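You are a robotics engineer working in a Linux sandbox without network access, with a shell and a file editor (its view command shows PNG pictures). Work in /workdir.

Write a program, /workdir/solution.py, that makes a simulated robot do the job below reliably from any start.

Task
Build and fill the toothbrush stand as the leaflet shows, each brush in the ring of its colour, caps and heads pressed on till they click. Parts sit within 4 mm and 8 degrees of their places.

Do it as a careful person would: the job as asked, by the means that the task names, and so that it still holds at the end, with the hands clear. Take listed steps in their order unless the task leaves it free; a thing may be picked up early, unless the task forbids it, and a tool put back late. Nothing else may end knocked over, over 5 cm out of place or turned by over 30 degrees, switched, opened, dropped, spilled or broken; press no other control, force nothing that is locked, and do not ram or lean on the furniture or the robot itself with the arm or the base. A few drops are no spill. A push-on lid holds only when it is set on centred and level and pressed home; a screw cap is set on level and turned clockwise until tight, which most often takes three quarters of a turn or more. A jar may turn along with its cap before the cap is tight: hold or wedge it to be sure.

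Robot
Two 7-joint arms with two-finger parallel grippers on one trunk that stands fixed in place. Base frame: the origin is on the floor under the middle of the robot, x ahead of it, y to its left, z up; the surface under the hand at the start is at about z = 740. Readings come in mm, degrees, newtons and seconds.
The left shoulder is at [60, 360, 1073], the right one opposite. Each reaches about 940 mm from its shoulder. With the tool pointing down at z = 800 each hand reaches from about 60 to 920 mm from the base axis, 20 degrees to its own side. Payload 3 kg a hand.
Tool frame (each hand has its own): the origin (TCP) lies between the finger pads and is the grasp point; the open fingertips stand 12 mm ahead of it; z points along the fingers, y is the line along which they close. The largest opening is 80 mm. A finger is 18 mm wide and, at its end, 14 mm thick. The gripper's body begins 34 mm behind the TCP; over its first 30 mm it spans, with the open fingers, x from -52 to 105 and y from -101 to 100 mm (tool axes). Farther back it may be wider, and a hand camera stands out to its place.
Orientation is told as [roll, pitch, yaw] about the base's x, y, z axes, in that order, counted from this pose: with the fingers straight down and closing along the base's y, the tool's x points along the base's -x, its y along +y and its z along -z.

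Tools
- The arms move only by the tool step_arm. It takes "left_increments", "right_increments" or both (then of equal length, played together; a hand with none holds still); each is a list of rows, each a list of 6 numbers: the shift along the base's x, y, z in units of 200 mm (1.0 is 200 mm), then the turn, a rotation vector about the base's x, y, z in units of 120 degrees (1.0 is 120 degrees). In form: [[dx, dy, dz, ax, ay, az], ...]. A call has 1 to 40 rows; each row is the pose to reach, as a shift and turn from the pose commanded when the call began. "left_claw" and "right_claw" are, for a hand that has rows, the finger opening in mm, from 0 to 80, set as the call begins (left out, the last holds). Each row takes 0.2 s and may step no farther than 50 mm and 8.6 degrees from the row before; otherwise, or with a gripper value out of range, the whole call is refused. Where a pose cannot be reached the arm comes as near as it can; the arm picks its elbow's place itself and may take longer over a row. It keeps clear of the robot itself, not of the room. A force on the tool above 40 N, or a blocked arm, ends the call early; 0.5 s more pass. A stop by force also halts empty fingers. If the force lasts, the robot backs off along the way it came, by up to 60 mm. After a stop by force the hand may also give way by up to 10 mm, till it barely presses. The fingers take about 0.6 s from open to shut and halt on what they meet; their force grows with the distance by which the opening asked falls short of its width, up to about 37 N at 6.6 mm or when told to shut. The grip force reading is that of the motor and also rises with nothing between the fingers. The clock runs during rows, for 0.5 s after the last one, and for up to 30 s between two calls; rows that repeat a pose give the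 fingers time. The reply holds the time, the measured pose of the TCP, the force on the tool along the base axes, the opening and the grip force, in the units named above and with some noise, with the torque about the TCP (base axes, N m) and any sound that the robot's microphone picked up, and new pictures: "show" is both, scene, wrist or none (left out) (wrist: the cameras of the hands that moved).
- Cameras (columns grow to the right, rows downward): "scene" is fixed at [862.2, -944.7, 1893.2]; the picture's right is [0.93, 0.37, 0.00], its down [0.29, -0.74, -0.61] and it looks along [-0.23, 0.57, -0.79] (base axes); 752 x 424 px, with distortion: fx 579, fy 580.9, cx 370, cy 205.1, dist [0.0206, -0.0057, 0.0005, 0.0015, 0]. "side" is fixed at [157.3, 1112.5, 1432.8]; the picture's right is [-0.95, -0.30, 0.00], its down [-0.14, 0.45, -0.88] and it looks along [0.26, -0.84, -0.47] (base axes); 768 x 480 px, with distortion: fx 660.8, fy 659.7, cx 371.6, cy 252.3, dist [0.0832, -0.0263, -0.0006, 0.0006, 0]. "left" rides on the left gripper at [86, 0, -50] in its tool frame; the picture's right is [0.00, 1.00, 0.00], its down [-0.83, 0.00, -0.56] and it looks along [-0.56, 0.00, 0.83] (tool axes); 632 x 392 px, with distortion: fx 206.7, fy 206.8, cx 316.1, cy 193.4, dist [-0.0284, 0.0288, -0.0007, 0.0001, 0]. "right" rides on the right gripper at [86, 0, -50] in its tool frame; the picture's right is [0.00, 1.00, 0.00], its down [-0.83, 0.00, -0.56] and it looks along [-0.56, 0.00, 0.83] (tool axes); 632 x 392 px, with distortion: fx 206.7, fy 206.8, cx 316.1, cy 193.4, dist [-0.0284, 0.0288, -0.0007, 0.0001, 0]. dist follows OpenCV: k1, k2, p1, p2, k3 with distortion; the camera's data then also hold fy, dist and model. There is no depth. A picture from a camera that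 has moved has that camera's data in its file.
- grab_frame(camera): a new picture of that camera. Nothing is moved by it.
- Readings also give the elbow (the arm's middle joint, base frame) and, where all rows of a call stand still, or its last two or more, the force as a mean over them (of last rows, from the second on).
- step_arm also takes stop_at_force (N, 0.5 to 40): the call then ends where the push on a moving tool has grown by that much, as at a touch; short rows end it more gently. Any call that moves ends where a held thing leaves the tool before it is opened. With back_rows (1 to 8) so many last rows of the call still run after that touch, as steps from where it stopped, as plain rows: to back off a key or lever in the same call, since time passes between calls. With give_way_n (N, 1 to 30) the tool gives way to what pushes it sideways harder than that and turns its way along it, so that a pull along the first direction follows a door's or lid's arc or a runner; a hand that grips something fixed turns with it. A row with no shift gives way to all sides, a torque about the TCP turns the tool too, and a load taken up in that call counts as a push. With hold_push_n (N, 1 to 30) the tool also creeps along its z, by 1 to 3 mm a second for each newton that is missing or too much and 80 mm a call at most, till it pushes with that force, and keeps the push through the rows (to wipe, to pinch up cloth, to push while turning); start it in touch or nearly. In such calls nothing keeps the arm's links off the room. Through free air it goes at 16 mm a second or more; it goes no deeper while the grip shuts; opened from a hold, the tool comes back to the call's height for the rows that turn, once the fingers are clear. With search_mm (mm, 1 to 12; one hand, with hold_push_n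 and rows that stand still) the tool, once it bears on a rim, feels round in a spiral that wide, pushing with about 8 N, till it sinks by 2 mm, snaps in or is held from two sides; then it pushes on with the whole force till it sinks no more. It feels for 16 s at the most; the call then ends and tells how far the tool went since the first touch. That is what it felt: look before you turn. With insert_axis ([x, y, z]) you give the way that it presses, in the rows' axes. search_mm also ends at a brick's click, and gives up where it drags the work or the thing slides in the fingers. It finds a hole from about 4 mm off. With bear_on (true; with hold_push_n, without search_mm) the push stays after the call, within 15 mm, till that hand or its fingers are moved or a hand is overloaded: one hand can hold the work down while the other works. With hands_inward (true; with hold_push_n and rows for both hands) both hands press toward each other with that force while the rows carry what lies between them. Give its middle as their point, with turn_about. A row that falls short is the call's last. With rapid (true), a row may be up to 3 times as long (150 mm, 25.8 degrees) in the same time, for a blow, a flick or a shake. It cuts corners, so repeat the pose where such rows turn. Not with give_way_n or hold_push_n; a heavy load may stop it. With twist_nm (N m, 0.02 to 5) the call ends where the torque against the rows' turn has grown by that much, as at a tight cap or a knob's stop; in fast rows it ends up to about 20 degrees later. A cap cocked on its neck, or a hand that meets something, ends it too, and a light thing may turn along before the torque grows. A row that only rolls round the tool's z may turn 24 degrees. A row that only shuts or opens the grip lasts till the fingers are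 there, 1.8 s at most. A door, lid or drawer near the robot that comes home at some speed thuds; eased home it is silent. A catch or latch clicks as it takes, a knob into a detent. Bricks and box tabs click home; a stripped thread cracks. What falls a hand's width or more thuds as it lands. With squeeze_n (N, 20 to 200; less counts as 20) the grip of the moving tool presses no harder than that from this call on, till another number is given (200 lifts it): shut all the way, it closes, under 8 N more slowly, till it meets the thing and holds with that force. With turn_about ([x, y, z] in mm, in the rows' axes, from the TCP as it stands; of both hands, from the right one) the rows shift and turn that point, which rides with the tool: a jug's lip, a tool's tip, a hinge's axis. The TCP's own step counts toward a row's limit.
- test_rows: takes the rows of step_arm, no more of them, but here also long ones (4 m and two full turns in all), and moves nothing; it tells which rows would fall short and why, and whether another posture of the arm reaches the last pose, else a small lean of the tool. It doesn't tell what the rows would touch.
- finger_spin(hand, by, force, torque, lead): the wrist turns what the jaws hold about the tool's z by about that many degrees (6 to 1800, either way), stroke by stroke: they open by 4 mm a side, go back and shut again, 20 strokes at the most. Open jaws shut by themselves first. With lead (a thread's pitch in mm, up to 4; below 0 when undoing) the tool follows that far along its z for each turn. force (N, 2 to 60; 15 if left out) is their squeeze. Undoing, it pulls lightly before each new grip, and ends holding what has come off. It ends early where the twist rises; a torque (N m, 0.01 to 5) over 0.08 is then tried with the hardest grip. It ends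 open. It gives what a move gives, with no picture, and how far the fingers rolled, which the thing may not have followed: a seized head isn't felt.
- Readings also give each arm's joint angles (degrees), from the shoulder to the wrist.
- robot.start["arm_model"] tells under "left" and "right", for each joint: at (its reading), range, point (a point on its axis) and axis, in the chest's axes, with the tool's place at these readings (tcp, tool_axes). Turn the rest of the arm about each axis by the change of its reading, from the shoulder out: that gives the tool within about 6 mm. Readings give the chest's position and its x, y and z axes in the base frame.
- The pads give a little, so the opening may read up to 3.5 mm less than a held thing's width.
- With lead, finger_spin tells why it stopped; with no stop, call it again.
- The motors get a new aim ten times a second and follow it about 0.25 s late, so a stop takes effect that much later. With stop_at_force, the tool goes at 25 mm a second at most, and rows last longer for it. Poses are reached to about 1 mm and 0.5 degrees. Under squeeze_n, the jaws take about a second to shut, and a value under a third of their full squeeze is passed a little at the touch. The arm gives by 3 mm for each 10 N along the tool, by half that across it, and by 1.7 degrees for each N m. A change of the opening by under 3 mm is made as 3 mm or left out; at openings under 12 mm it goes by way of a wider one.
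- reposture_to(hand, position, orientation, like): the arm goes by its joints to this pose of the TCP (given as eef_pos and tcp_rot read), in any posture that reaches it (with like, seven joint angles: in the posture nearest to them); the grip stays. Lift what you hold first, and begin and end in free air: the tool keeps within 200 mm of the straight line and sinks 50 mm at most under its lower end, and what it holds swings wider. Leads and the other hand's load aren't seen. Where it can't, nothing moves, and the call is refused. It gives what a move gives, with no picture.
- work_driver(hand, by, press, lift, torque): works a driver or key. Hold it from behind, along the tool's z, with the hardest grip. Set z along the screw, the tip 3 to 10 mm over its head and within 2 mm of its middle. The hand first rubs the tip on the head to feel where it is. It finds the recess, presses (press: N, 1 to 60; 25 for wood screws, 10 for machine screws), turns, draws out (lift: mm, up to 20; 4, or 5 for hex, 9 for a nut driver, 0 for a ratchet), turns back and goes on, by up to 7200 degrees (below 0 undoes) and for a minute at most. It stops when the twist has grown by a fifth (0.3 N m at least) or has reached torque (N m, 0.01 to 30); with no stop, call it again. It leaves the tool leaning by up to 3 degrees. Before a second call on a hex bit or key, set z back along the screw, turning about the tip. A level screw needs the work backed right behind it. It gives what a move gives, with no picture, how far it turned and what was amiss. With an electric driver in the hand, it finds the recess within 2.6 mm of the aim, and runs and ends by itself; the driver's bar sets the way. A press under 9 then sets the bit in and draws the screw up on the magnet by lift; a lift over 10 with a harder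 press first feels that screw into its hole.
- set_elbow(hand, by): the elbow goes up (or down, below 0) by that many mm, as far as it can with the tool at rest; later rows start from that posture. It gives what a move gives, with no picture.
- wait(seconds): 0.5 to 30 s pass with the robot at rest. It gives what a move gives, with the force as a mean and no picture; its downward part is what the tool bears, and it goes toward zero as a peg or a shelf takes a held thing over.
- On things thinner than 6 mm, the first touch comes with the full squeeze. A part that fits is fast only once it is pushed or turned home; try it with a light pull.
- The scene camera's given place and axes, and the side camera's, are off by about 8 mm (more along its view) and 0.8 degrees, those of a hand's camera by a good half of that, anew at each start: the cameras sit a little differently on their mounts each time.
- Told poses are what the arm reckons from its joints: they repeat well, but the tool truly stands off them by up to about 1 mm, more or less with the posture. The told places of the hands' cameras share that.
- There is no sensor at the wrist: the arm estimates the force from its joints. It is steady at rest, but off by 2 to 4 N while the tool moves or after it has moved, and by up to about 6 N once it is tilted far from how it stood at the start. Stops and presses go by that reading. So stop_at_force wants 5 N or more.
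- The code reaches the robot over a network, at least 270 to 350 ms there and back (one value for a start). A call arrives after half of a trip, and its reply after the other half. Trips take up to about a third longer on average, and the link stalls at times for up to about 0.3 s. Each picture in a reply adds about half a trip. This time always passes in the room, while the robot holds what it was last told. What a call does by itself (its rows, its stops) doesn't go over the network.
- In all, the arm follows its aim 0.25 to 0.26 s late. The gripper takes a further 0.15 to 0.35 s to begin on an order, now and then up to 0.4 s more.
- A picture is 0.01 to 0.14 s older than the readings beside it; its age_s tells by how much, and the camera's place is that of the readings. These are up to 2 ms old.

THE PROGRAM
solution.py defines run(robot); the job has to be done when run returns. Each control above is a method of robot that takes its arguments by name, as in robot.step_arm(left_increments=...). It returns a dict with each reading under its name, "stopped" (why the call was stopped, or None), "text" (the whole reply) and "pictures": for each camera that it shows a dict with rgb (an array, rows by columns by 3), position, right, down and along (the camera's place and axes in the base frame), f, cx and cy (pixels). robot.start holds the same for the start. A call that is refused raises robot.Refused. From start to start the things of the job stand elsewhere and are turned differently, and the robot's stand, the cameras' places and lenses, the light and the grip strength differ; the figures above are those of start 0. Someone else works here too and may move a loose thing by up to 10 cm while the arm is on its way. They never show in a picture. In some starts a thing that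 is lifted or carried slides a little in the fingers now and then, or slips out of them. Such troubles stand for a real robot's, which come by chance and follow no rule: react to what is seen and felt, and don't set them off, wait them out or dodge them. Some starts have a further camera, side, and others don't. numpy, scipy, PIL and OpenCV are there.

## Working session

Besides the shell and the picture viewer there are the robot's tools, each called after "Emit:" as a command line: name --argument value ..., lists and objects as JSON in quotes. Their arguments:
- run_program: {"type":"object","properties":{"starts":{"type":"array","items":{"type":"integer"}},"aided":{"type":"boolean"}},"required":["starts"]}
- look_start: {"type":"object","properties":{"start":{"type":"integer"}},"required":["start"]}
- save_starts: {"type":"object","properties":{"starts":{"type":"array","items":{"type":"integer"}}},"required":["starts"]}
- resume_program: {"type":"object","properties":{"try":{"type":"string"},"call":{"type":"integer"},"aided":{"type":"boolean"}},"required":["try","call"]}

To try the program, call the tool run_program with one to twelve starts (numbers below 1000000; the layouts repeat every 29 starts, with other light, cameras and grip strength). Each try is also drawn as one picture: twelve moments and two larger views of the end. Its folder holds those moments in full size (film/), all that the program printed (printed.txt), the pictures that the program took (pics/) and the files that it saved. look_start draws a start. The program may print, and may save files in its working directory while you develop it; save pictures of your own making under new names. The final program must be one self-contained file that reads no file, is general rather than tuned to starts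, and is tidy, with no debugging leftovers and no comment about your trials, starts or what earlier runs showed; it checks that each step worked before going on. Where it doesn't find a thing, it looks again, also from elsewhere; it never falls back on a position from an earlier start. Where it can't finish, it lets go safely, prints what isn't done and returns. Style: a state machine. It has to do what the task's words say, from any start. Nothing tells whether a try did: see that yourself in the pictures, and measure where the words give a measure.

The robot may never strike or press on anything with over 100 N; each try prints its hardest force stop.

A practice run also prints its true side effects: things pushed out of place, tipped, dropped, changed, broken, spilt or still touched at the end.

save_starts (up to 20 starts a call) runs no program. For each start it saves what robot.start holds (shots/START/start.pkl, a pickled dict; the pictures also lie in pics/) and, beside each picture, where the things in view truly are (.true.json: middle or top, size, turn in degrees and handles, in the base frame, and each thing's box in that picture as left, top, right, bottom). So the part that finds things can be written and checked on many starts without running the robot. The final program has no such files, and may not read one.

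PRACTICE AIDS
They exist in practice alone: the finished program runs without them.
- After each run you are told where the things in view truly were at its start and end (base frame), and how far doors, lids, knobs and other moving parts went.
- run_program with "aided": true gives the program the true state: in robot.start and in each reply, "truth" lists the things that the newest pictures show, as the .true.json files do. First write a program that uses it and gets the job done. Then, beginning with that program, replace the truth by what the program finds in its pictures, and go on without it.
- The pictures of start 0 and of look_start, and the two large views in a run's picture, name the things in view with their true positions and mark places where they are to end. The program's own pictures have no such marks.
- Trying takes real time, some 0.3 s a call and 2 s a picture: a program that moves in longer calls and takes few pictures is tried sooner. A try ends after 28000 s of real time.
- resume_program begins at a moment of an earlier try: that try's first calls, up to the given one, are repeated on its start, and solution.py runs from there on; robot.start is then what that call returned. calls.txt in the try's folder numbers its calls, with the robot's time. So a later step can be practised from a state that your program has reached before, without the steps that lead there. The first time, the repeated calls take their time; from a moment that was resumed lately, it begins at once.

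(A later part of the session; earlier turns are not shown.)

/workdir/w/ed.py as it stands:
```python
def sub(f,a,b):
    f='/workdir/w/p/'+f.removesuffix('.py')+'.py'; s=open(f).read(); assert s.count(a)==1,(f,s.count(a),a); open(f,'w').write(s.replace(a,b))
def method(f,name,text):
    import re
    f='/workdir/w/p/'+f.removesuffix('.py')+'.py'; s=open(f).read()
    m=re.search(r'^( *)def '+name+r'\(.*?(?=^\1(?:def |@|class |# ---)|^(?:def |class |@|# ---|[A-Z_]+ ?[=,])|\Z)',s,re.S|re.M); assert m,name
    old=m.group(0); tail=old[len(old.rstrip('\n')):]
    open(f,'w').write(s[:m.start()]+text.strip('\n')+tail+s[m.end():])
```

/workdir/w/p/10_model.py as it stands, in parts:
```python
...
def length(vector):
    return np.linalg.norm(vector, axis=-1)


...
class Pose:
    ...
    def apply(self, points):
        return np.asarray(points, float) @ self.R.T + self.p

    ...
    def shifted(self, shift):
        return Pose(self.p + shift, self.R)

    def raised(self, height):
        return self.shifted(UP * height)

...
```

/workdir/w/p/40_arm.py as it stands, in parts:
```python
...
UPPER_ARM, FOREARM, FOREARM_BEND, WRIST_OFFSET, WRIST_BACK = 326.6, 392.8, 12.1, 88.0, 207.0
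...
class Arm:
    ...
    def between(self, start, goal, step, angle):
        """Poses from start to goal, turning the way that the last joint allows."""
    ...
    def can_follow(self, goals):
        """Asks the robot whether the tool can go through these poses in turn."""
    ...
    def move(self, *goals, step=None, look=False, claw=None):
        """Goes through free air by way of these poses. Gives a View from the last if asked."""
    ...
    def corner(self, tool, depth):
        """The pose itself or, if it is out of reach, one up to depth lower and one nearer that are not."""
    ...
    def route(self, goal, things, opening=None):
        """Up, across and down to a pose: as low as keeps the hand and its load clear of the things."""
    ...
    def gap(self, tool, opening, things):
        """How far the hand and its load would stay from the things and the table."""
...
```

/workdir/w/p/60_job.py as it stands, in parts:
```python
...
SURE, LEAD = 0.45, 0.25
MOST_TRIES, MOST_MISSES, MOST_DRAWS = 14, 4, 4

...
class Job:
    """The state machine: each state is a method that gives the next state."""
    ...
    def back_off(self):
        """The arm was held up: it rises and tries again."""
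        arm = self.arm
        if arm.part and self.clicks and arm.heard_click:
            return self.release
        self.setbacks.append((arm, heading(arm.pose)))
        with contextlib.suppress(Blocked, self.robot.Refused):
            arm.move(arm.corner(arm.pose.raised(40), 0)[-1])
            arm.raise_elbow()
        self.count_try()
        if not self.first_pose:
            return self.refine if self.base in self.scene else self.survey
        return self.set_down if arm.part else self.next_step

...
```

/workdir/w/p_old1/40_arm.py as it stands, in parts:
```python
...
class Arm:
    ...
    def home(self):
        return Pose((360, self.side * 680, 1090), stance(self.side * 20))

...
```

```bash
cd /workdir/w; cat p/40_arm*
```

```text
# --------------------------------------------------------------------------------- arms

FINGERS_DOWN = np.diag([-1.0, 1.0, -1.0])
FINGER_TIP, FINGER_HALF_WIDTH = 12.4, 9.0
CAMERA_PLACE, CAMERA_WAY = np.array([86.0, 0.0, -50.0]), np.array([-0.56, 0.0, 0.83])
UPPER_ARM, FOREARM, FOREARM_BEND, WRIST_OFFSET, WRIST_BACK = 326.6, 392.8, 12.1, 88.0, 207.0
MOST_SLANT, CLEARANCE = 64, 20
Posture = collections.namedtuple('Posture', 'spare inner twist bend roll heading')


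class Slipped(Exception):
    """The held part has left the fingers."""


class Blocked(Exception):
    """The arm did not get where it was sent."""


def stance(yaw, tilt=0.0, skew=0.0):
    """The tool's axes: heading yaw, tilted about its closing line (camera up) and skewed across it."""
    return turn('z', yaw) @ turn('y', tilt) @ turn('x', skew) @ FINGERS_DOWN


def heading(tool):
    return np.degrees(np.arctan2(-tool.R[0, 1], tool.R[1, 1]))


@functools.cache
def hand_body():
    return Thing('hand', Pose(), solids=[
        box(-50, -34, 23, 101, 'grey'), box(-100, -50, 31, 101, 'grey'), box(-82, -46, 11, 16, 'dark', -41),
        box(-12, 12, 12, 12, 'dark', 97, z=-67, R=turn('y', -34)), box(-30, 30, 6, 6, 'dark', 58, z=-84, R=turn('y', 67)),
        box(-113, -100, 45, 45, 'grey'), rod(-310, -113, 90, 90, 'grey')])


@functools.cache
def hand_fingers(opening):
    half = opening / 2
    return Thing('fingers', Pose(), solids=[solid for side in (-1, 1) for solid in (
        box(-7, FINGER_TIP, FINGER_HALF_WIDTH, 7, 'dark', y=side * (half + 7)),
        box(-10, 10, FINGER_HALF_WIDTH, 3.6, 'grey', y=side * (half + 16.7), z=-14.5, R=turn('x', side * 34)),
        box(-34, -22, 10, 7.5, 'grey', y=side * (half + 18.7)))])


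def hand_gaps(tool, opening, things):
    """How far the hand's body and its fingers stay from the things and the table."""
    gaps = []
    for piece in (hand_body(), hand_fingers(round(opening))):
        piece.pose = tool
        gaps.append(min(piece.clearance(things), piece.points[:, 2].min() - TABLE))
    return gaps


class Arm:
    def __init__(self, robot, name):
        self.robot, self.name, self.side = robot, name, 1 if name == 'left' else -1
        joints = robot.start['arm_model'][name]
        chest = Pose(robot.start['chest position'], np.transpose(robot.start['chest axes']))
        self.shoulder = chest.apply(joints['point'][1])
        self.roll_range = sorted(np.multiply(joints['range'][6], -np.sign(joints['axis'][0][2])))
        self.lens, self.part, self.in_hand, self.held_width, self.heard_click = Lens(), None, None, 0.0, False
        self.home = Pose((540, self.side * 740, 1060), stance(self.side * 30))
        self.read(robot.start)
        self.aim, self.first_joints = self.pose, list(map(float, self.joints))

    def read(self, reply):
        angles = reply[f'{self.name}_tcp_rot']
        self.pose = Pose(reply[f'{self.name}_eef_pos'], turn('xyz', angles) @ FINGERS_DOWN)
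        self.opening, self.stopped = reply[f'{self.name}_width'], reply.get('stopped')
        self.joints = reply[f'{self.name}_joint angles']
        self.heard_click |= 'snap' in str(reply.get('heard'))
        if self.part:
            self.part.pose = self.pose * self.in_hand

    def hold(self, part):
        self.part, self.in_hand, self.held_width = part, self.pose.inverse() * part.pose, self.opening
        self.heard_click, part.origin = False, part.pose

    def posture(self, tool):
        """How the arm holds a pose with its elbow up: the reach to spare, the wrist's distance from the
        shoulder in plan, the three wrist joints' angles, and the tool's heading counted on from the last."""
        along = tool.R[:, 2]
        flange = tool.p - WRIST_BACK * along - self.shoulder
        forearm = flange
        for _ in range(3):
            crank = forearm - (forearm @ along) * along
            crank /= math.hypot(*crank) + 1e-9
            x, y, z = flange - WRIST_OFFSET * crank
            span, bearing = math.hypot(x, y, z), math.atan2(y, x)
            closing = min(1.0, (span ** 2 + FOREARM ** 2 - UPPER_ARM ** 2) / (2 * span * FOREARM))
            pitch = math.acos(closing) - math.asin(z / span) + math.radians(FOREARM_BEND)
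            forearm = np.array([math.cos(pitch) * math.cos(bearing), math.cos(pitch) * math.sin(bearing), -math.sin(pitch)])
        sideways = np.array([-math.sin(bearing), math.cos(bearing), 0])
        twist, bend = np.degrees(np.arccos(np.clip([np.linalg.det([crank, along, sideways]), forearm @ along], -1, 1)))
        middle = sum(self.roll_range) / 2
        roll = wrap(math.degrees(math.atan2(*-(crank @ tool.R)[1::-1])) - middle) + middle
        counted = math.degrees(bearing) + roll
        return Posture(UPPER_ARM + FOREARM - span, math.hypot(x, y), twist, bend, roll, counted + wrap(heading(tool) - counted))

    def strain(self, tool):
        """A cost for how near a pose, and the way up from it, come to the arm's limits."""
        low, high = self.posture(tool), self.posture(tool.raised(120))
        spare, folded = sorted((low.spare, high.spare))
        roll_spare = min(low.roll - self.roll_range[0], self.roll_range[1] - low.roll)
        if spare < 5 or folded > 490 or roll_spare < 9 or low.inner < 130 or low.twist > 125 or low.bend < 10:
            return np.inf
        return max(0, 45 - spare) / 12 + max(0, folded - 460) / 15 + max(0, 25 - roll_spare) / 10 \
            + max(0, 60 - roll_spare) * max(0, 420 - low.inner) / 1200 + max(0, 235 - low.inner) / 30 \
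            + max(0, low.twist - 70) / 20 + max(0, 25 - low.bend) / 8 + max(0, 145 - tool.lean) / 10

    def between(self, start, goal, step, angle):
        """Poses from start to goal, turning the way that the last joint allows."""
        swing = self.posture(goal).heading - self.posture(start).heading
        if abs(wrap(swing)) < 8:
            swing = wrap(swing)
        rest = to_vector(turn('z', -swing) @ goal.R @ start.R.T)
        count = max(1, int(np.ceil(max(length(goal.p - start.p) / step, np.hypot(swing, length(rest)) / angle))))
        return [Pose(start.p + share * (goal.p - start.p), turn('z', share * swing) @ from_vector(share * rest) @ start.R)
                for share in np.arange(1, count + 1) / count]

    def through(self, goals, step, angle):
        return [self.between(start, goal, step, angle) for start, goal in zip([self.pose] + goals, goals)]

    def rows(self, poses):
        """Poses as rows of step_arm; the turns are counted on beyond half a circle."""
        rows, last = [], np.zeros(3)
        for pose in poses:
            vector = to_vector(pose.R @ self.pose.R.T)
            last = min((vector, vector - 360 * unit(vector)), key=lambda option: length(option - last))
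            rows.append([*map(float, (pose.p - self.pose.p) / 200), *map(float, last / 120)])
        return rows

    def can_follow(self, goals):
        """Asks the robot whether the tool can go through these poses in turn."""
        poses = sum(self.through(goals, 400, 60), [])
        try:
            reply = self.robot.test_rows(**{f'{self.name}_increments': self.rows(poses)})
        except self.robot.Refused:
            return True
        return not any('fall short' in key and value for key, value in reply.items())

    def call(self, poses, look=False, claw=None, **options):
        """One call of step_arm. Gives its reply, with a View under 'view' if asked to look."""
        if claw is not None:
            options[f'{self.name}_claw'] = float(claw)
        reply = dict(self.robot.step_arm(**{f'{self.name}_increments': self.rows(poses)}, **options,
                                         show='wrist' if look else 'none'))
        self.read(reply)
        self.aim = self.pose if self.stopped else poses[-1]
        if self.part and (self.opening < 0.5 * self.held_width or 'left the tool' in (self.stopped or '')):
            self.part = None
            raise Slipped
        if look:
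            reply['view'] = View(reply['pictures'][self.name], self.pose, self.opening, self.lens, self.part)
        return reply

    def move(self, *goals, step=None, look=False, claw=None):
        """Goes through free air by way of these poses. Gives a View from the last if asked."""
        legs = self.through(list(goals), step or (32 if self.part else 46), 7.8)
        poses = [pose for leg in legs for pose in leg + leg[-1:]][:None if look else -1]
        while poses:
            turned = np.cumsum([length(to_vector(b.R @ a.R.T)) for a, b in zip([self.pose] + poses, poses)])
            count = min(40, int((turned < 170).sum()))
            reply = self.call(poses[:count], look and count >= len(poses), claw)
            if self.stopped or length(self.pose.p - self.aim.p) > 12:
                self.aim = self.pose
                raise Blocked
            poses = self.between(self.pose, poses[count], 46, 7.8) + poses[count + 1:] if poses[count:] else []
            claw = None
        return reply.get('view')

    def feel(self, goal, force, step):
        """Goes towards a pose in short steps and stops at a touch. A push that it does not feel is taken back."""
        while True:
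            poses = self.between(self.pose, goal, step, 2.0)
            self.call(poses[:40], stop_at_force=force)
            if self.stopped or len(poses) <= 40 or length(self.pose.p - self.aim.p) > 4:
                break
        if length(self.aim.p - self.pose.p) > 1.5:
            self.call([self.pose.shifted(self.pose.p - self.aim.p)])
            self.aim = self.pose

    def grip(self, opening, look=False):
        if opening > self.opening:
            self.part = None
        return self.call([self.pose] * 2, look, opening).get('view')

    def raise_elbow(self):
        """Brings the elbow back up if it has swung out to the side."""
        if abs(self.joints[2]) > 35:
            self.read(self.robot.set_elbow(hand=self.name, by=300))
            self.aim = self.pose

    @property
    def is_twisted(self):
        return abs(self.joints[2]) > 65

    def untwist(self):
        """At its home, brings the arm back to the kind of posture that it began with."""
        self.raise_elbow()
        if self.is_twisted:
            with contextlib.suppress(self.robot.Refused):
                self.read(self.robot.reposture_to(hand=self.name, position=self.home.p.tolist(), like=self.first_joints,
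                                                  orientation=[0.0, 0.0, float(heading(self.home))]))
                self.aim = self.pose

    def look(self):
        return self.call([self.pose], look=True)['view']

    def corner(self, tool, depth):
        """The pose itself or, if it is out of reach, one up to depth lower and one nearer that are not."""
        def reachable(way, limit):
            poses = [tool.shifted(way * distance) for distance in np.arange(0, limit, 5)]
            return next((pose for pose in poses if self.posture(pose).spare > 4), tool.shifted(way * limit))

        if self.posture(tool).spare > 4:
            return [tool]
        return [reachable(-UP, depth), reachable(unit((self.shoulder - tool.p) * (1, 1, 0)), 100)]

    def route(self, goal, things, opening=None):
        """Up, across and down to a pose: as low as keeps the hand and its load clear of the things."""
        others = [thing for thing in things if thing is not self.part]
        opening, best = max(self.opening, opening or 0), (-np.inf, None)
        for pull, height in itertools.product((0, 120), np.arange(min(self.pose.p[2], goal.p[2]), 1130, 20)):
            rises = [(pose, max(0, height - pose.p[2])) for pose in (self.pose, goal)]
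            start, end = (self.corner(pose.raised(rise), rise) for pose, rise in rises)
            way = start + [pose.raised(rise).shifted((-pull, 0, 0)) for pose, rise in rises if pull] + end[::-1]
            least = np.inf
            for tool in (tool for a, b in zip(way, way[1:]) for tool in [a] + self.between(a, b, 25, 12)):
                least = min(least, self.gap(tool, opening, others))
                if least < best[0]:
                    break
            if least > best[0]:
                best = least, way + [goal]
            if least > CLEARANCE:
                break
        way = [self.pose] + (self.late_rise(*best[1][:2], others) + best[1][1:] if self.part else best[1])
        return [b for a, b in zip(way, way[1:]) if b is goal or length(b.p - a.p) + length(to_vector(b.R @ a.R.T)) > 1]

    def late_rise(self, start, end, things):
        """The first poses of a way across from start to end, lowered while nothing is under the load."""
        line, best = [start] + self.between(start, end, 25, 12), (0, [start])
        for drop in np.arange(20, start.p[2] - self.pose.p[2], 20):
            clear = list(itertools.takewhile(lambda tool: self.gap(tool.raised(-drop), self.opening, things) > CLEARANCE, line))
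            if len(clear) > 3 and drop * (len(clear) - 2) > best[0]:
                best = drop * (len(clear) - 2), [start.raised(-drop), clear[-2].raised(-drop), clear[-2]]
        return best[1]

    def gap(self, tool, opening, things):
        """How far the hand and its load would stay from the things and the table."""
        gaps = hand_gaps(tool, opening, things)
        if self.part:
            load = copy.copy(self.part)
            load.pose = tool * self.in_hand
            gaps += [load.clearance(things), load.points[:, 2].min() - TABLE]
        return min(gaps)

    def viewpoints(self, point, distance, best_tilt, things):
        """Free poses from which the camera has a point in the middle of its picture, the easiest first."""
        found = []
        for yaw, tilt in itertools.product(range(-180, 180, 20), (20, 5, -12)):
            axes = stance(yaw, tilt)
            tool = Pose(point - axes @ (CAMERA_PLACE + distance * CAMERA_WAY), axes)
            cost = self.strain(tool) + abs(tilt - best_tilt) / (30 if best_tilt > 0 else 12)
            if cost < 4 and self.gap(tool, 80, things) > CLEARANCE:
                found.append((cost + abs(self.posture(tool).heading - self.posture(self.pose).heading) / 300, tool))
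        return [tool for _, tool in sorted(found, key=lambda entry: entry[0])]
```

```bash
cd /workdir; ls runs/029_start417/film runs/029_start417/states | tail -22; cat w/x_draw.py; sed -n 80,140p w/tail.py; cat w/build.py
```

```text
0196_plan.pkl
0203_carry.pkl
0212_plan.pkl
0219_carry.pkl
0228_plan.pkl
0235_carry.pkl
0246_plan.pkl
0253_carry.pkl
0254_slipped.pkl
0256_find.pkl
0270_plan.pkl
0277_carry.pkl
0292_plan.pkl
0300_carry.pkl
0301_slipped.pkl
0303_find.pkl
0321_plan.pkl
0342_carry.pkl
0350_find.pkl
0352_find.pkl
0354_find.pkl
0356_find.pkl

_load0 = _load
def _load(path, robot):
    d = _load0(path, robot); d.update(first_pose=d['base'].pose, draws=3); return d
            if isinstance(o, View): return 'view'
            if isinstance(o, type) and o.__name__ in globals() and o.__module__ == Job.__module__: return 'class:' + o.__name__
    os.makedirs('states', exist_ok=True)
    with open(f"states/{_G['n']:04d}_{name}.pkl", 'wb') as f: P(f).dump(vars(j))
def _load(path, robot):
    class U(_pk.Unpickler):
        def persistent_load(s, i): return robot if i == 'robot' else None if i == 'view' else globals()[i[6:]]
    return U(open(path, 'rb')).load()
for _n in _STATES: setattr(Job, _n, _wrap(_n, getattr(Job, _n)))
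class _Robot:
    def __init__(s, r): s._r = r
    def __getattr__(s, k):
        f = getattr(s._r, k)
        if k in ('start', 'Refused'): return f
        def g(**kw):
            _G['n'] += 1
            try: _G['last'] = r = f(**kw)
            except s._r.Refused as e: _log('   REFUSED', k, e); raise
            return r
        return g
def run(robot):
    t0 = _tm.process_time(); robot = _Robot(robot)
    if RESUME:
        j = Job.__new__(Job); j.__dict__.update(_load(RESUME, robot)); j.views = []
        _G['n'] = int(RESUME.split('/')[-1][:4]); j.survey = getattr(j, RESUME.split('/')[-1][5:-4])
        for a in j.arms: a.read(robot.start)
    else: j = Job(robot)
    _G['job'] = j
    try: j.run()
    except Exception: _log(_tb.format_exc()); print(_tb.format_exc()[-600:])
    finally:
        _pk.dump(_G['views'], open('views.pkl', 'wb')); print(f"| placed {len(j.placed)} calls {_G['n']} cpu {_tm.process_time()-t0:.0f}")
import glob,sys
s=''.join(open(f).read() for f in sorted(glob.glob('/workdir/w/p/*.py')))
if 'final' not in sys.argv:
    r=[a for a in sys.argv[1:] if a.endswith('.pkl')]
    s+=open('/workdir/w/tail.py').read()+f'\nRESUME = {r[0] if r else None!r}\n'
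    for a in sys.argv[1:]:
        if a.endswith('.py'): s+=open(a).read()
compile(s,'solution.py','exec'); open('/workdir/solution.py','w').write(s); print(len(s.splitlines()),'lines')
```

View /workdir/runs/029_start417/film.png

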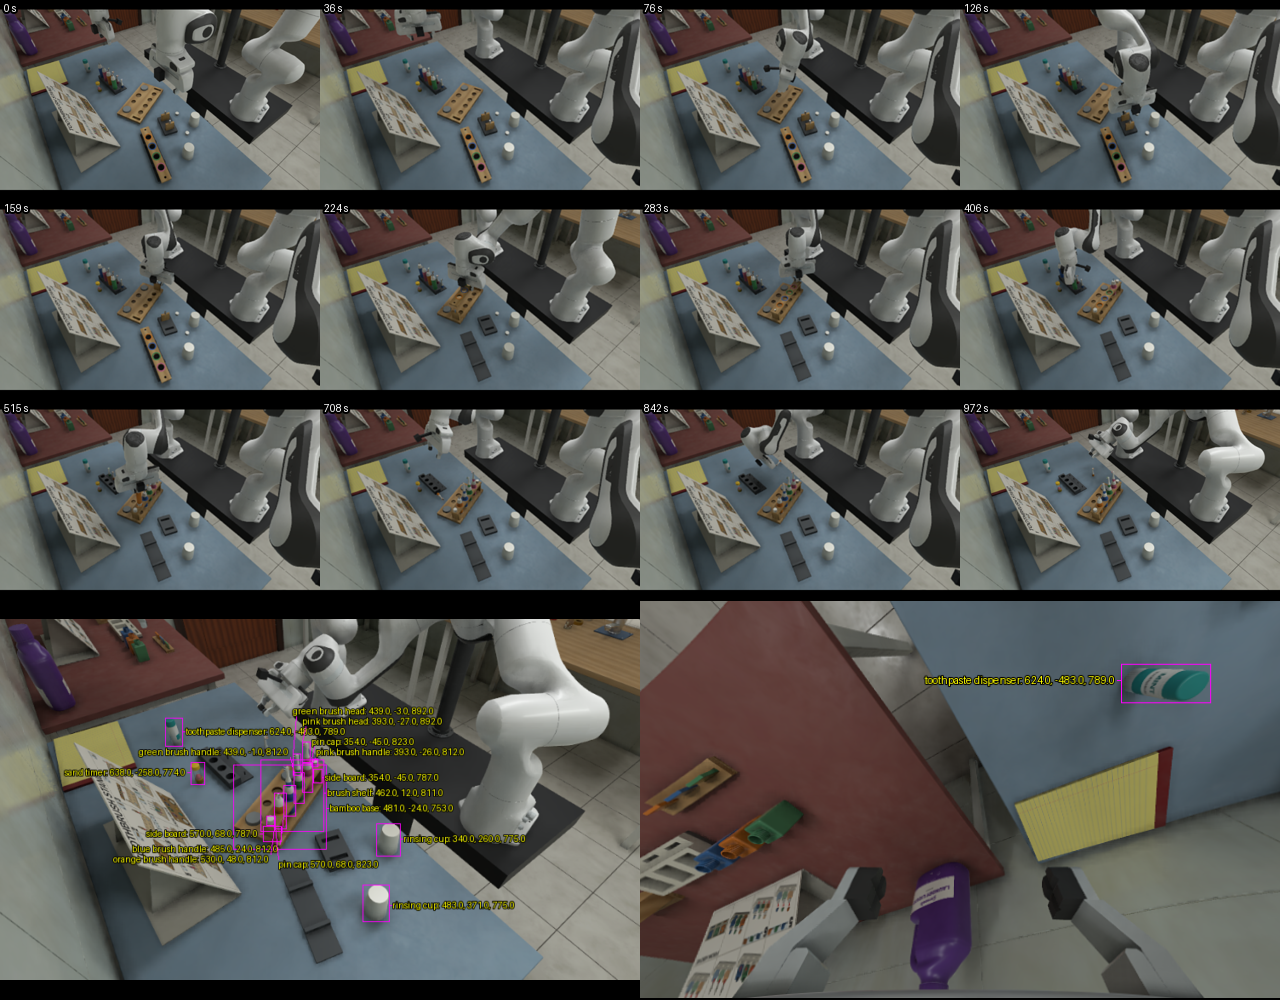

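```bash
cd /workdir/w; cat > x_out.py <<'E'

def find(self):
    arm = self.arm
    for shift in ((0,0,40),(100,0,40),(0,100,40),(100,100,40),(-100,0,40),(100,0,0),(0,100,0),(50,0,40),(0,-100,40)):
        tool = arm.pose.shifted(shift)
        ok = arm.can_follow([tool]); t = _G['last']['text'][:150]
        ok2 = arm.can_follow([tool] + arm.corner(tool.raised(100), 100)); t2 = _G['last']['text'][:150]
        print(shift, round(min(arm.gap(p, arm.opening, self.obstacles) for p in arm.between(arm.pose, tool, 15, 12))), ok, ok2, t if not ok else t2 if not ok2 else '')
    return None
Job.find = find
E
python3 build.py x_out.py /workdir/runs/029_start417/states/0350_find.pkl
```

```text
2145 lines
```

Emit:
resume_program --try "029_start417" --call 350

```text
start 417: the program ran to its end; ended at 968 s after 18 calls; force stops 0; side effects: none; picture: runs/030_start417/film.png
truly, at the start (base frame, mm): bamboo base middle [481.0, -24.0, 753.0], turned 28.0 degrees; side board middle [469.0, 220.0, 784.0], turned -106.0 degrees; rinsing cup middle [483.0, 371.0, 775.0], turned -32.0 degrees; side board middle [452.0, 163.0, 784.0], turned -106.0 degrees; rinsing cup middle [340.0, 260.0, 775.0], turned 161.0 degrees; brush shelf middle [603.0, 281.0, 762.0], turned -104.0 degrees; pink brush handle middle [570.0, -295.0, 810.0], turned -84.0 degrees; green brush handle middle [560.0, -196.0, 810.0], turned -84.0 degrees; blue brush handle middle [575.0, -345.0, 810.0], turned -84.0 degrees; orange brush handle middle [565.0, -245.0, 810.0], turned -84.0 degrees; toothpaste dispenser middle [624.0, -483.0, 789.0], turned -34.0 degrees; sand timer middle [638.0, -258.0, 774.0], turned -82.0 degrees; pin cap middle [372.0, 164.0, 747.0], turned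 -165.0 degrees; pin cap middle [411.0, 288.0, 747.0], turned 95.0 degrees; pink brush head middle [515.0, -251.0, 778.0], turned -84.0 degrees; green brush head middle [525.0, -350.0, 778.0], turned -84.0 degrees
truly, at the end (base frame, mm): bamboo base middle [481.0, -24.0, 753.0], turned 28.0 degrees; side board middle [354.0, -45.0, 787.0], turned -152.0 degrees; rinsing cup middle [483.0, 371.0, 775.0], turned -32.0 degrees; side board middle [570.0, 68.0, 787.0], turned -152.0 degrees; rinsing cup middle [340.0, 260.0, 775.0], turned 161.0 degrees; brush shelf middle [462.0, 12.0, 811.0], turned 28.0 degrees; pink brush handle middle [393.0, -26.0, 812.0], turned 29.0 degrees; green brush handle middle [439.0, -1.0, 812.0], turned 29.0 degrees; blue brush handle middle [485.0, 24.0, 812.0], turned 28.0 degrees; orange brush handle middle [530.0, 48.0, 812.0], turned 29.0 degrees; toothpaste dispenser middle [624.0, -483.0, 789.0], turned -34.0 degrees; sand timer middle [638.0, -258.0, 774.0], turned -82.0 degrees; pin cap middle [354.0, -45.0, 823.0], turned -164.0 degrees; pin cap middle [570.0, 68.0, 823.0], turned 91.0 degrees; pink brush head middle [393.0, -27.0, 892.0], turned 27.0 degrees; green brush head middle [439.0, -3.0, 892.0], turned 27.0 degrees
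(0, 0, 40) 25 False False left hand would fall short: row 1 (row 1: the arm would meet the other arm; short by 40.0 mm and 0.0 degrees; no clear posture reaches the last pose f
(100, 0, 40) 25 True True 
(0, 100, 40) 25 True True 
(100, 100, 40) 25 True True 
(-100, 0, 40) 25 False False left hand would fall short: row 1 (row 1: the arm would meet the other arm; short by 108.0 mm and 0.0 degrees; no clear posture reaches the last pose 
(100, 0, 0) 25 True True 
(0, 100, 0) 25 True True 
(50, 0, 40) 25 True True 
(0, -100, 40) 25 False False left hand would fall short: row 1 (row 1: the arm would meet the other arm; short by 108.0 mm and 0.0 degrees; no clear posture reaches the last pose 
| placed 12 calls 368 cpu 0
```

```bash
cd /workdir/w; cp -r p p_old7; python3 - <<'E'
from ed import *
sub('40_arm','''    def late_rise(self''','''    def way_out(self, things):
        """A pose nearby, straight up or else to a side, from which the arm can get home."""
        others, twin = [thing for thing in things if thing is not self.part], copy.copy(self)
        options = [self.corner(self.pose.shifted((x, self.side * y, 40)), 0)[-1]
                   for x, y in ((0, 0), (100, 0), (0, 100), (100, 100), (-100, 0), (0, -100))]
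        for twin.pose in options:
            gaps = (self.gap(tool, self.opening, others) for tool in self.between(self.pose, twin.pose, 10, 12))
            if twin.pose is options[0] or min(gaps) > 8:
                if self.can_follow([twin.pose] + twin.route(self.home, things)):
                    return twin.pose
        return options[0]

    def late_rise(self''')
sub('40_arm','''        """A cost for how near a pose, and the way up from it, come to the arm's limits."""
''','''        """A cost for how near a pose, and the way up from it, come to the arm's limits and to the other arm."""
''')
sub('40_arm','''        return max(0, 45 - spare) / 12 + max(0, folded - 460) / 15 + max(0, 25 - roll_spare) / 10 \\
            + max(0, 60 - roll_spare) * max(0, 420 - low.inner) / 1200 + max(0, 235 - low.inner) / 30 \\
''','''        apart = length((tool.apply((0, 0, -WRIST_BACK)) - self.shoulder * (1, -1, 1))[:2])
        return max(0, 45 - spare) / 12 + max(0, folded - 460) / 15 + max(0, 25 - roll_spare) / 10 \\
            + max(0, 60 - roll_spare) * max(0, 420 - low.inner) / 1200 \\
            + max(0, 235 - low.inner) / 30 + max(0, 250 - apart) / 25 \\
''')
sub('60_job','''        """The arm was held up: it rises and tries again."""''','''        """The arm was held up: it gets out of there and tries again."""''')
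sub('60_job','''            arm.move(arm.corner(arm.pose.raised(40), 0)[-1])
''','''            arm.move(arm.way_out(self.obstacles))
''')
sub('60_job','MOST_DRAWS = 14, 4, 4','MOST_DRAWS = 20, 4, 4')
E
python3 build.py /workdir/runs/029_start417/states/0350_find.pkl; for f in p/*.py; do awk -v f=$f 'length>120{print f":"FNR": "$0}' $f; done
```

```text
2149 lines
p/10_model.py:235:         'dispenser': lambda: [rod(0, 78, 15.1, 15.1, 'pale', soft=(0.4, 0)), rod(78, 97.7, 15, 14.4, 'teal', soft=(0, 0.45))],
p/30_search.py:71:         bare = cv2.morphologyEx(cv2.morphologyEx(bare, cv2.MORPH_OPEN, np.ones((9, 9))), cv2.MORPH_CLOSE, np.ones((7, 7)))
p/30_search.py:121:     return cast(scene, view.eye, unit(top - view.eye))[3][0] == scene.index(thing) and coverage([view], thing, scene) < 0.1
p/30_search.py:221:     groups = [[at('base')], [at('rest'), at('shelf', z=17)], [at('holder'), at('board', -30, 0, 5), at('board', 30, 0, 5)],
p/30_search.py:222:               [at('leaflet')], [at('rack')] + [at(kind, x, y, 6, 'unknown') for kind, y in (('handle', 20), ('head', -29))
p/40_arm.py:34:         box(-12, 12, 12, 12, 'dark', 97, z=-67, R=turn('y', -34)), box(-30, 30, 6, 6, 'dark', 58, z=-84, R=turn('y', 67)),
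p/40_arm.py:94:             forearm = np.array([math.cos(pitch) * math.cos(bearing), math.cos(pitch) * math.sin(bearing), -math.sin(pitch)])
p/40_arm.py:100:         return Posture(UPPER_ARM + FOREARM - span, math.hypot(x, y), twist, bend, roll, counted + wrap(heading(tool) - counted))
p/40_arm.py:122:         return [Pose(start.p + share * (goal.p - start.p), turn('z', share * swing) @ from_vector(share * rest) @ start.R)
p/40_arm.py:260:             clear = list(itertools.takewhile(lambda tool: self.gap(tool.raised(-drop), self.opening, things) > CLEARANCE, line))
p/50_plan.py:180:             for onward in best(transfers(arms, parked, standing_grips(parked), seat_ends(seat, part.kind), others), count=1):
p/50_plan.py:199:     turns = [(-90, 0), (90, 0)] if lean > 180 - TOPPLED else [(lean - share * slack, 3 * share) for share in (0, 0.6, 1)]
p/60_job.py:89:                     views.append(arm.move(Pose((x, arm.side * y, OUTLOOK_HEIGHT), stance(arm.side * yaw, tilt)), look=True))
p/60_job.py:379:         parts = [part for part in self.spare_parts() if self.in_seat(part, HANDLING[part.kind].entry)] or self.spare_parts()
p/60_job.py:460:             arm.call([aim.shifted((2.5, 2.5, 5))] + [aim.raised(height) for height in (4, 3, 2, 1, 0)], stop_at_force=12)
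```

Emit:
resume_program --try "029_start417" --call 350

```text
start 417: the program ran to its end; ended at 1750 s after 277 calls; force stops 0; side effects: none; picture: runs/031_start417/film.png
truly, at the start (base frame, mm): bamboo base middle [481.0, -24.0, 753.0], turned 28.0 degrees; side board middle [469.0, 220.0, 784.0], turned -106.0 degrees; rinsing cup middle [483.0, 371.0, 775.0], turned -32.0 degrees; side board middle [452.0, 163.0, 784.0], turned -106.0 degrees; rinsing cup middle [340.0, 260.0, 775.0], turned 161.0 degrees; brush shelf middle [603.0, 281.0, 762.0], turned -104.0 degrees; pink brush handle middle [570.0, -295.0, 810.0], turned -84.0 degrees; green brush handle middle [560.0, -196.0, 810.0], turned -84.0 degrees; blue brush handle middle [575.0, -345.0, 810.0], turned -84.0 degrees; orange brush handle middle [565.0, -245.0, 810.0], turned -84.0 degrees; toothpaste dispenser middle [624.0, -483.0, 789.0], turned -34.0 degrees; sand timer middle [638.0, -258.0, 774.0], turned -82.0 degrees; pin cap middle [372.0, 164.0, 747.0], turned -165.0 degrees; pin cap middle [411.0, 288.0, 747.0], turned 95.0 degrees; pink brush head middle [515.0, -251.0, 778.0], turned -84.0 degrees; green brush head middle [525.0, -350.0, 778.0], turned -84.0 degrees
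truly, at the end (base frame, mm): bamboo base middle [481.0, -24.0, 753.0], turned 28.0 degrees; side board middle [354.0, -45.0, 787.0], turned -152.0 degrees; rinsing cup middle [483.0, 371.0, 775.0], turned -32.0 degrees; side board middle [570.0, 68.0, 787.0], turned -152.0 degrees; rinsing cup middle [340.0, 260.0, 775.0], turned 161.0 degrees; brush shelf middle [462.0, 12.0, 811.0], turned 28.0 degrees; pink brush handle middle [393.0, -26.0, 812.0], turned 29.0 degrees; green brush handle middle [439.0, -1.0, 812.0], turned 29.0 degrees; blue brush handle middle [485.0, 24.0, 812.0], turned 28.0 degrees; orange brush handle middle [530.0, 48.0, 812.0], turned 29.0 degrees; toothpaste dispenser middle [624.0, -483.0, 789.0], turned -34.0 degrees; sand timer middle [638.0, -258.0, 774.0], turned -82.0 degrees; pin cap middle [354.0, -45.0, 823.0], turned -164.0 degrees; pin cap middle [570.0, 68.0, 823.0], turned 91.0 degrees; pink brush head middle [393.0, -27.0, 892.0], turned 27.0 degrees; green brush head middle [439.0, -3.0, 892.0], turned 27.0 degrees
find #350 head orange head ; back_off #351 head ; find #355 head orange head ; scan #364 head ; find #382 head orange head ; scan #389 head ; find #409 head orange head ; scan #416 head ; find #433 head orange head ; scan #440 head ; find #459 head orange head ; scan #474 head ; find #489 head orange head ; scan #496 head ; find #512 head orange head ; scan #518 head ; find #534 head orange head ; scan #550 head ; find #566 head orange head ; find #581 head orange head ; scan #588 head ; find #602 head orange head ; scan #608 head ; find #626 head orange head ; give_up #626 head ; Not done: orange head, timer, dispenser, cup, cup.
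| placed 12 calls 627 cpu 103
```

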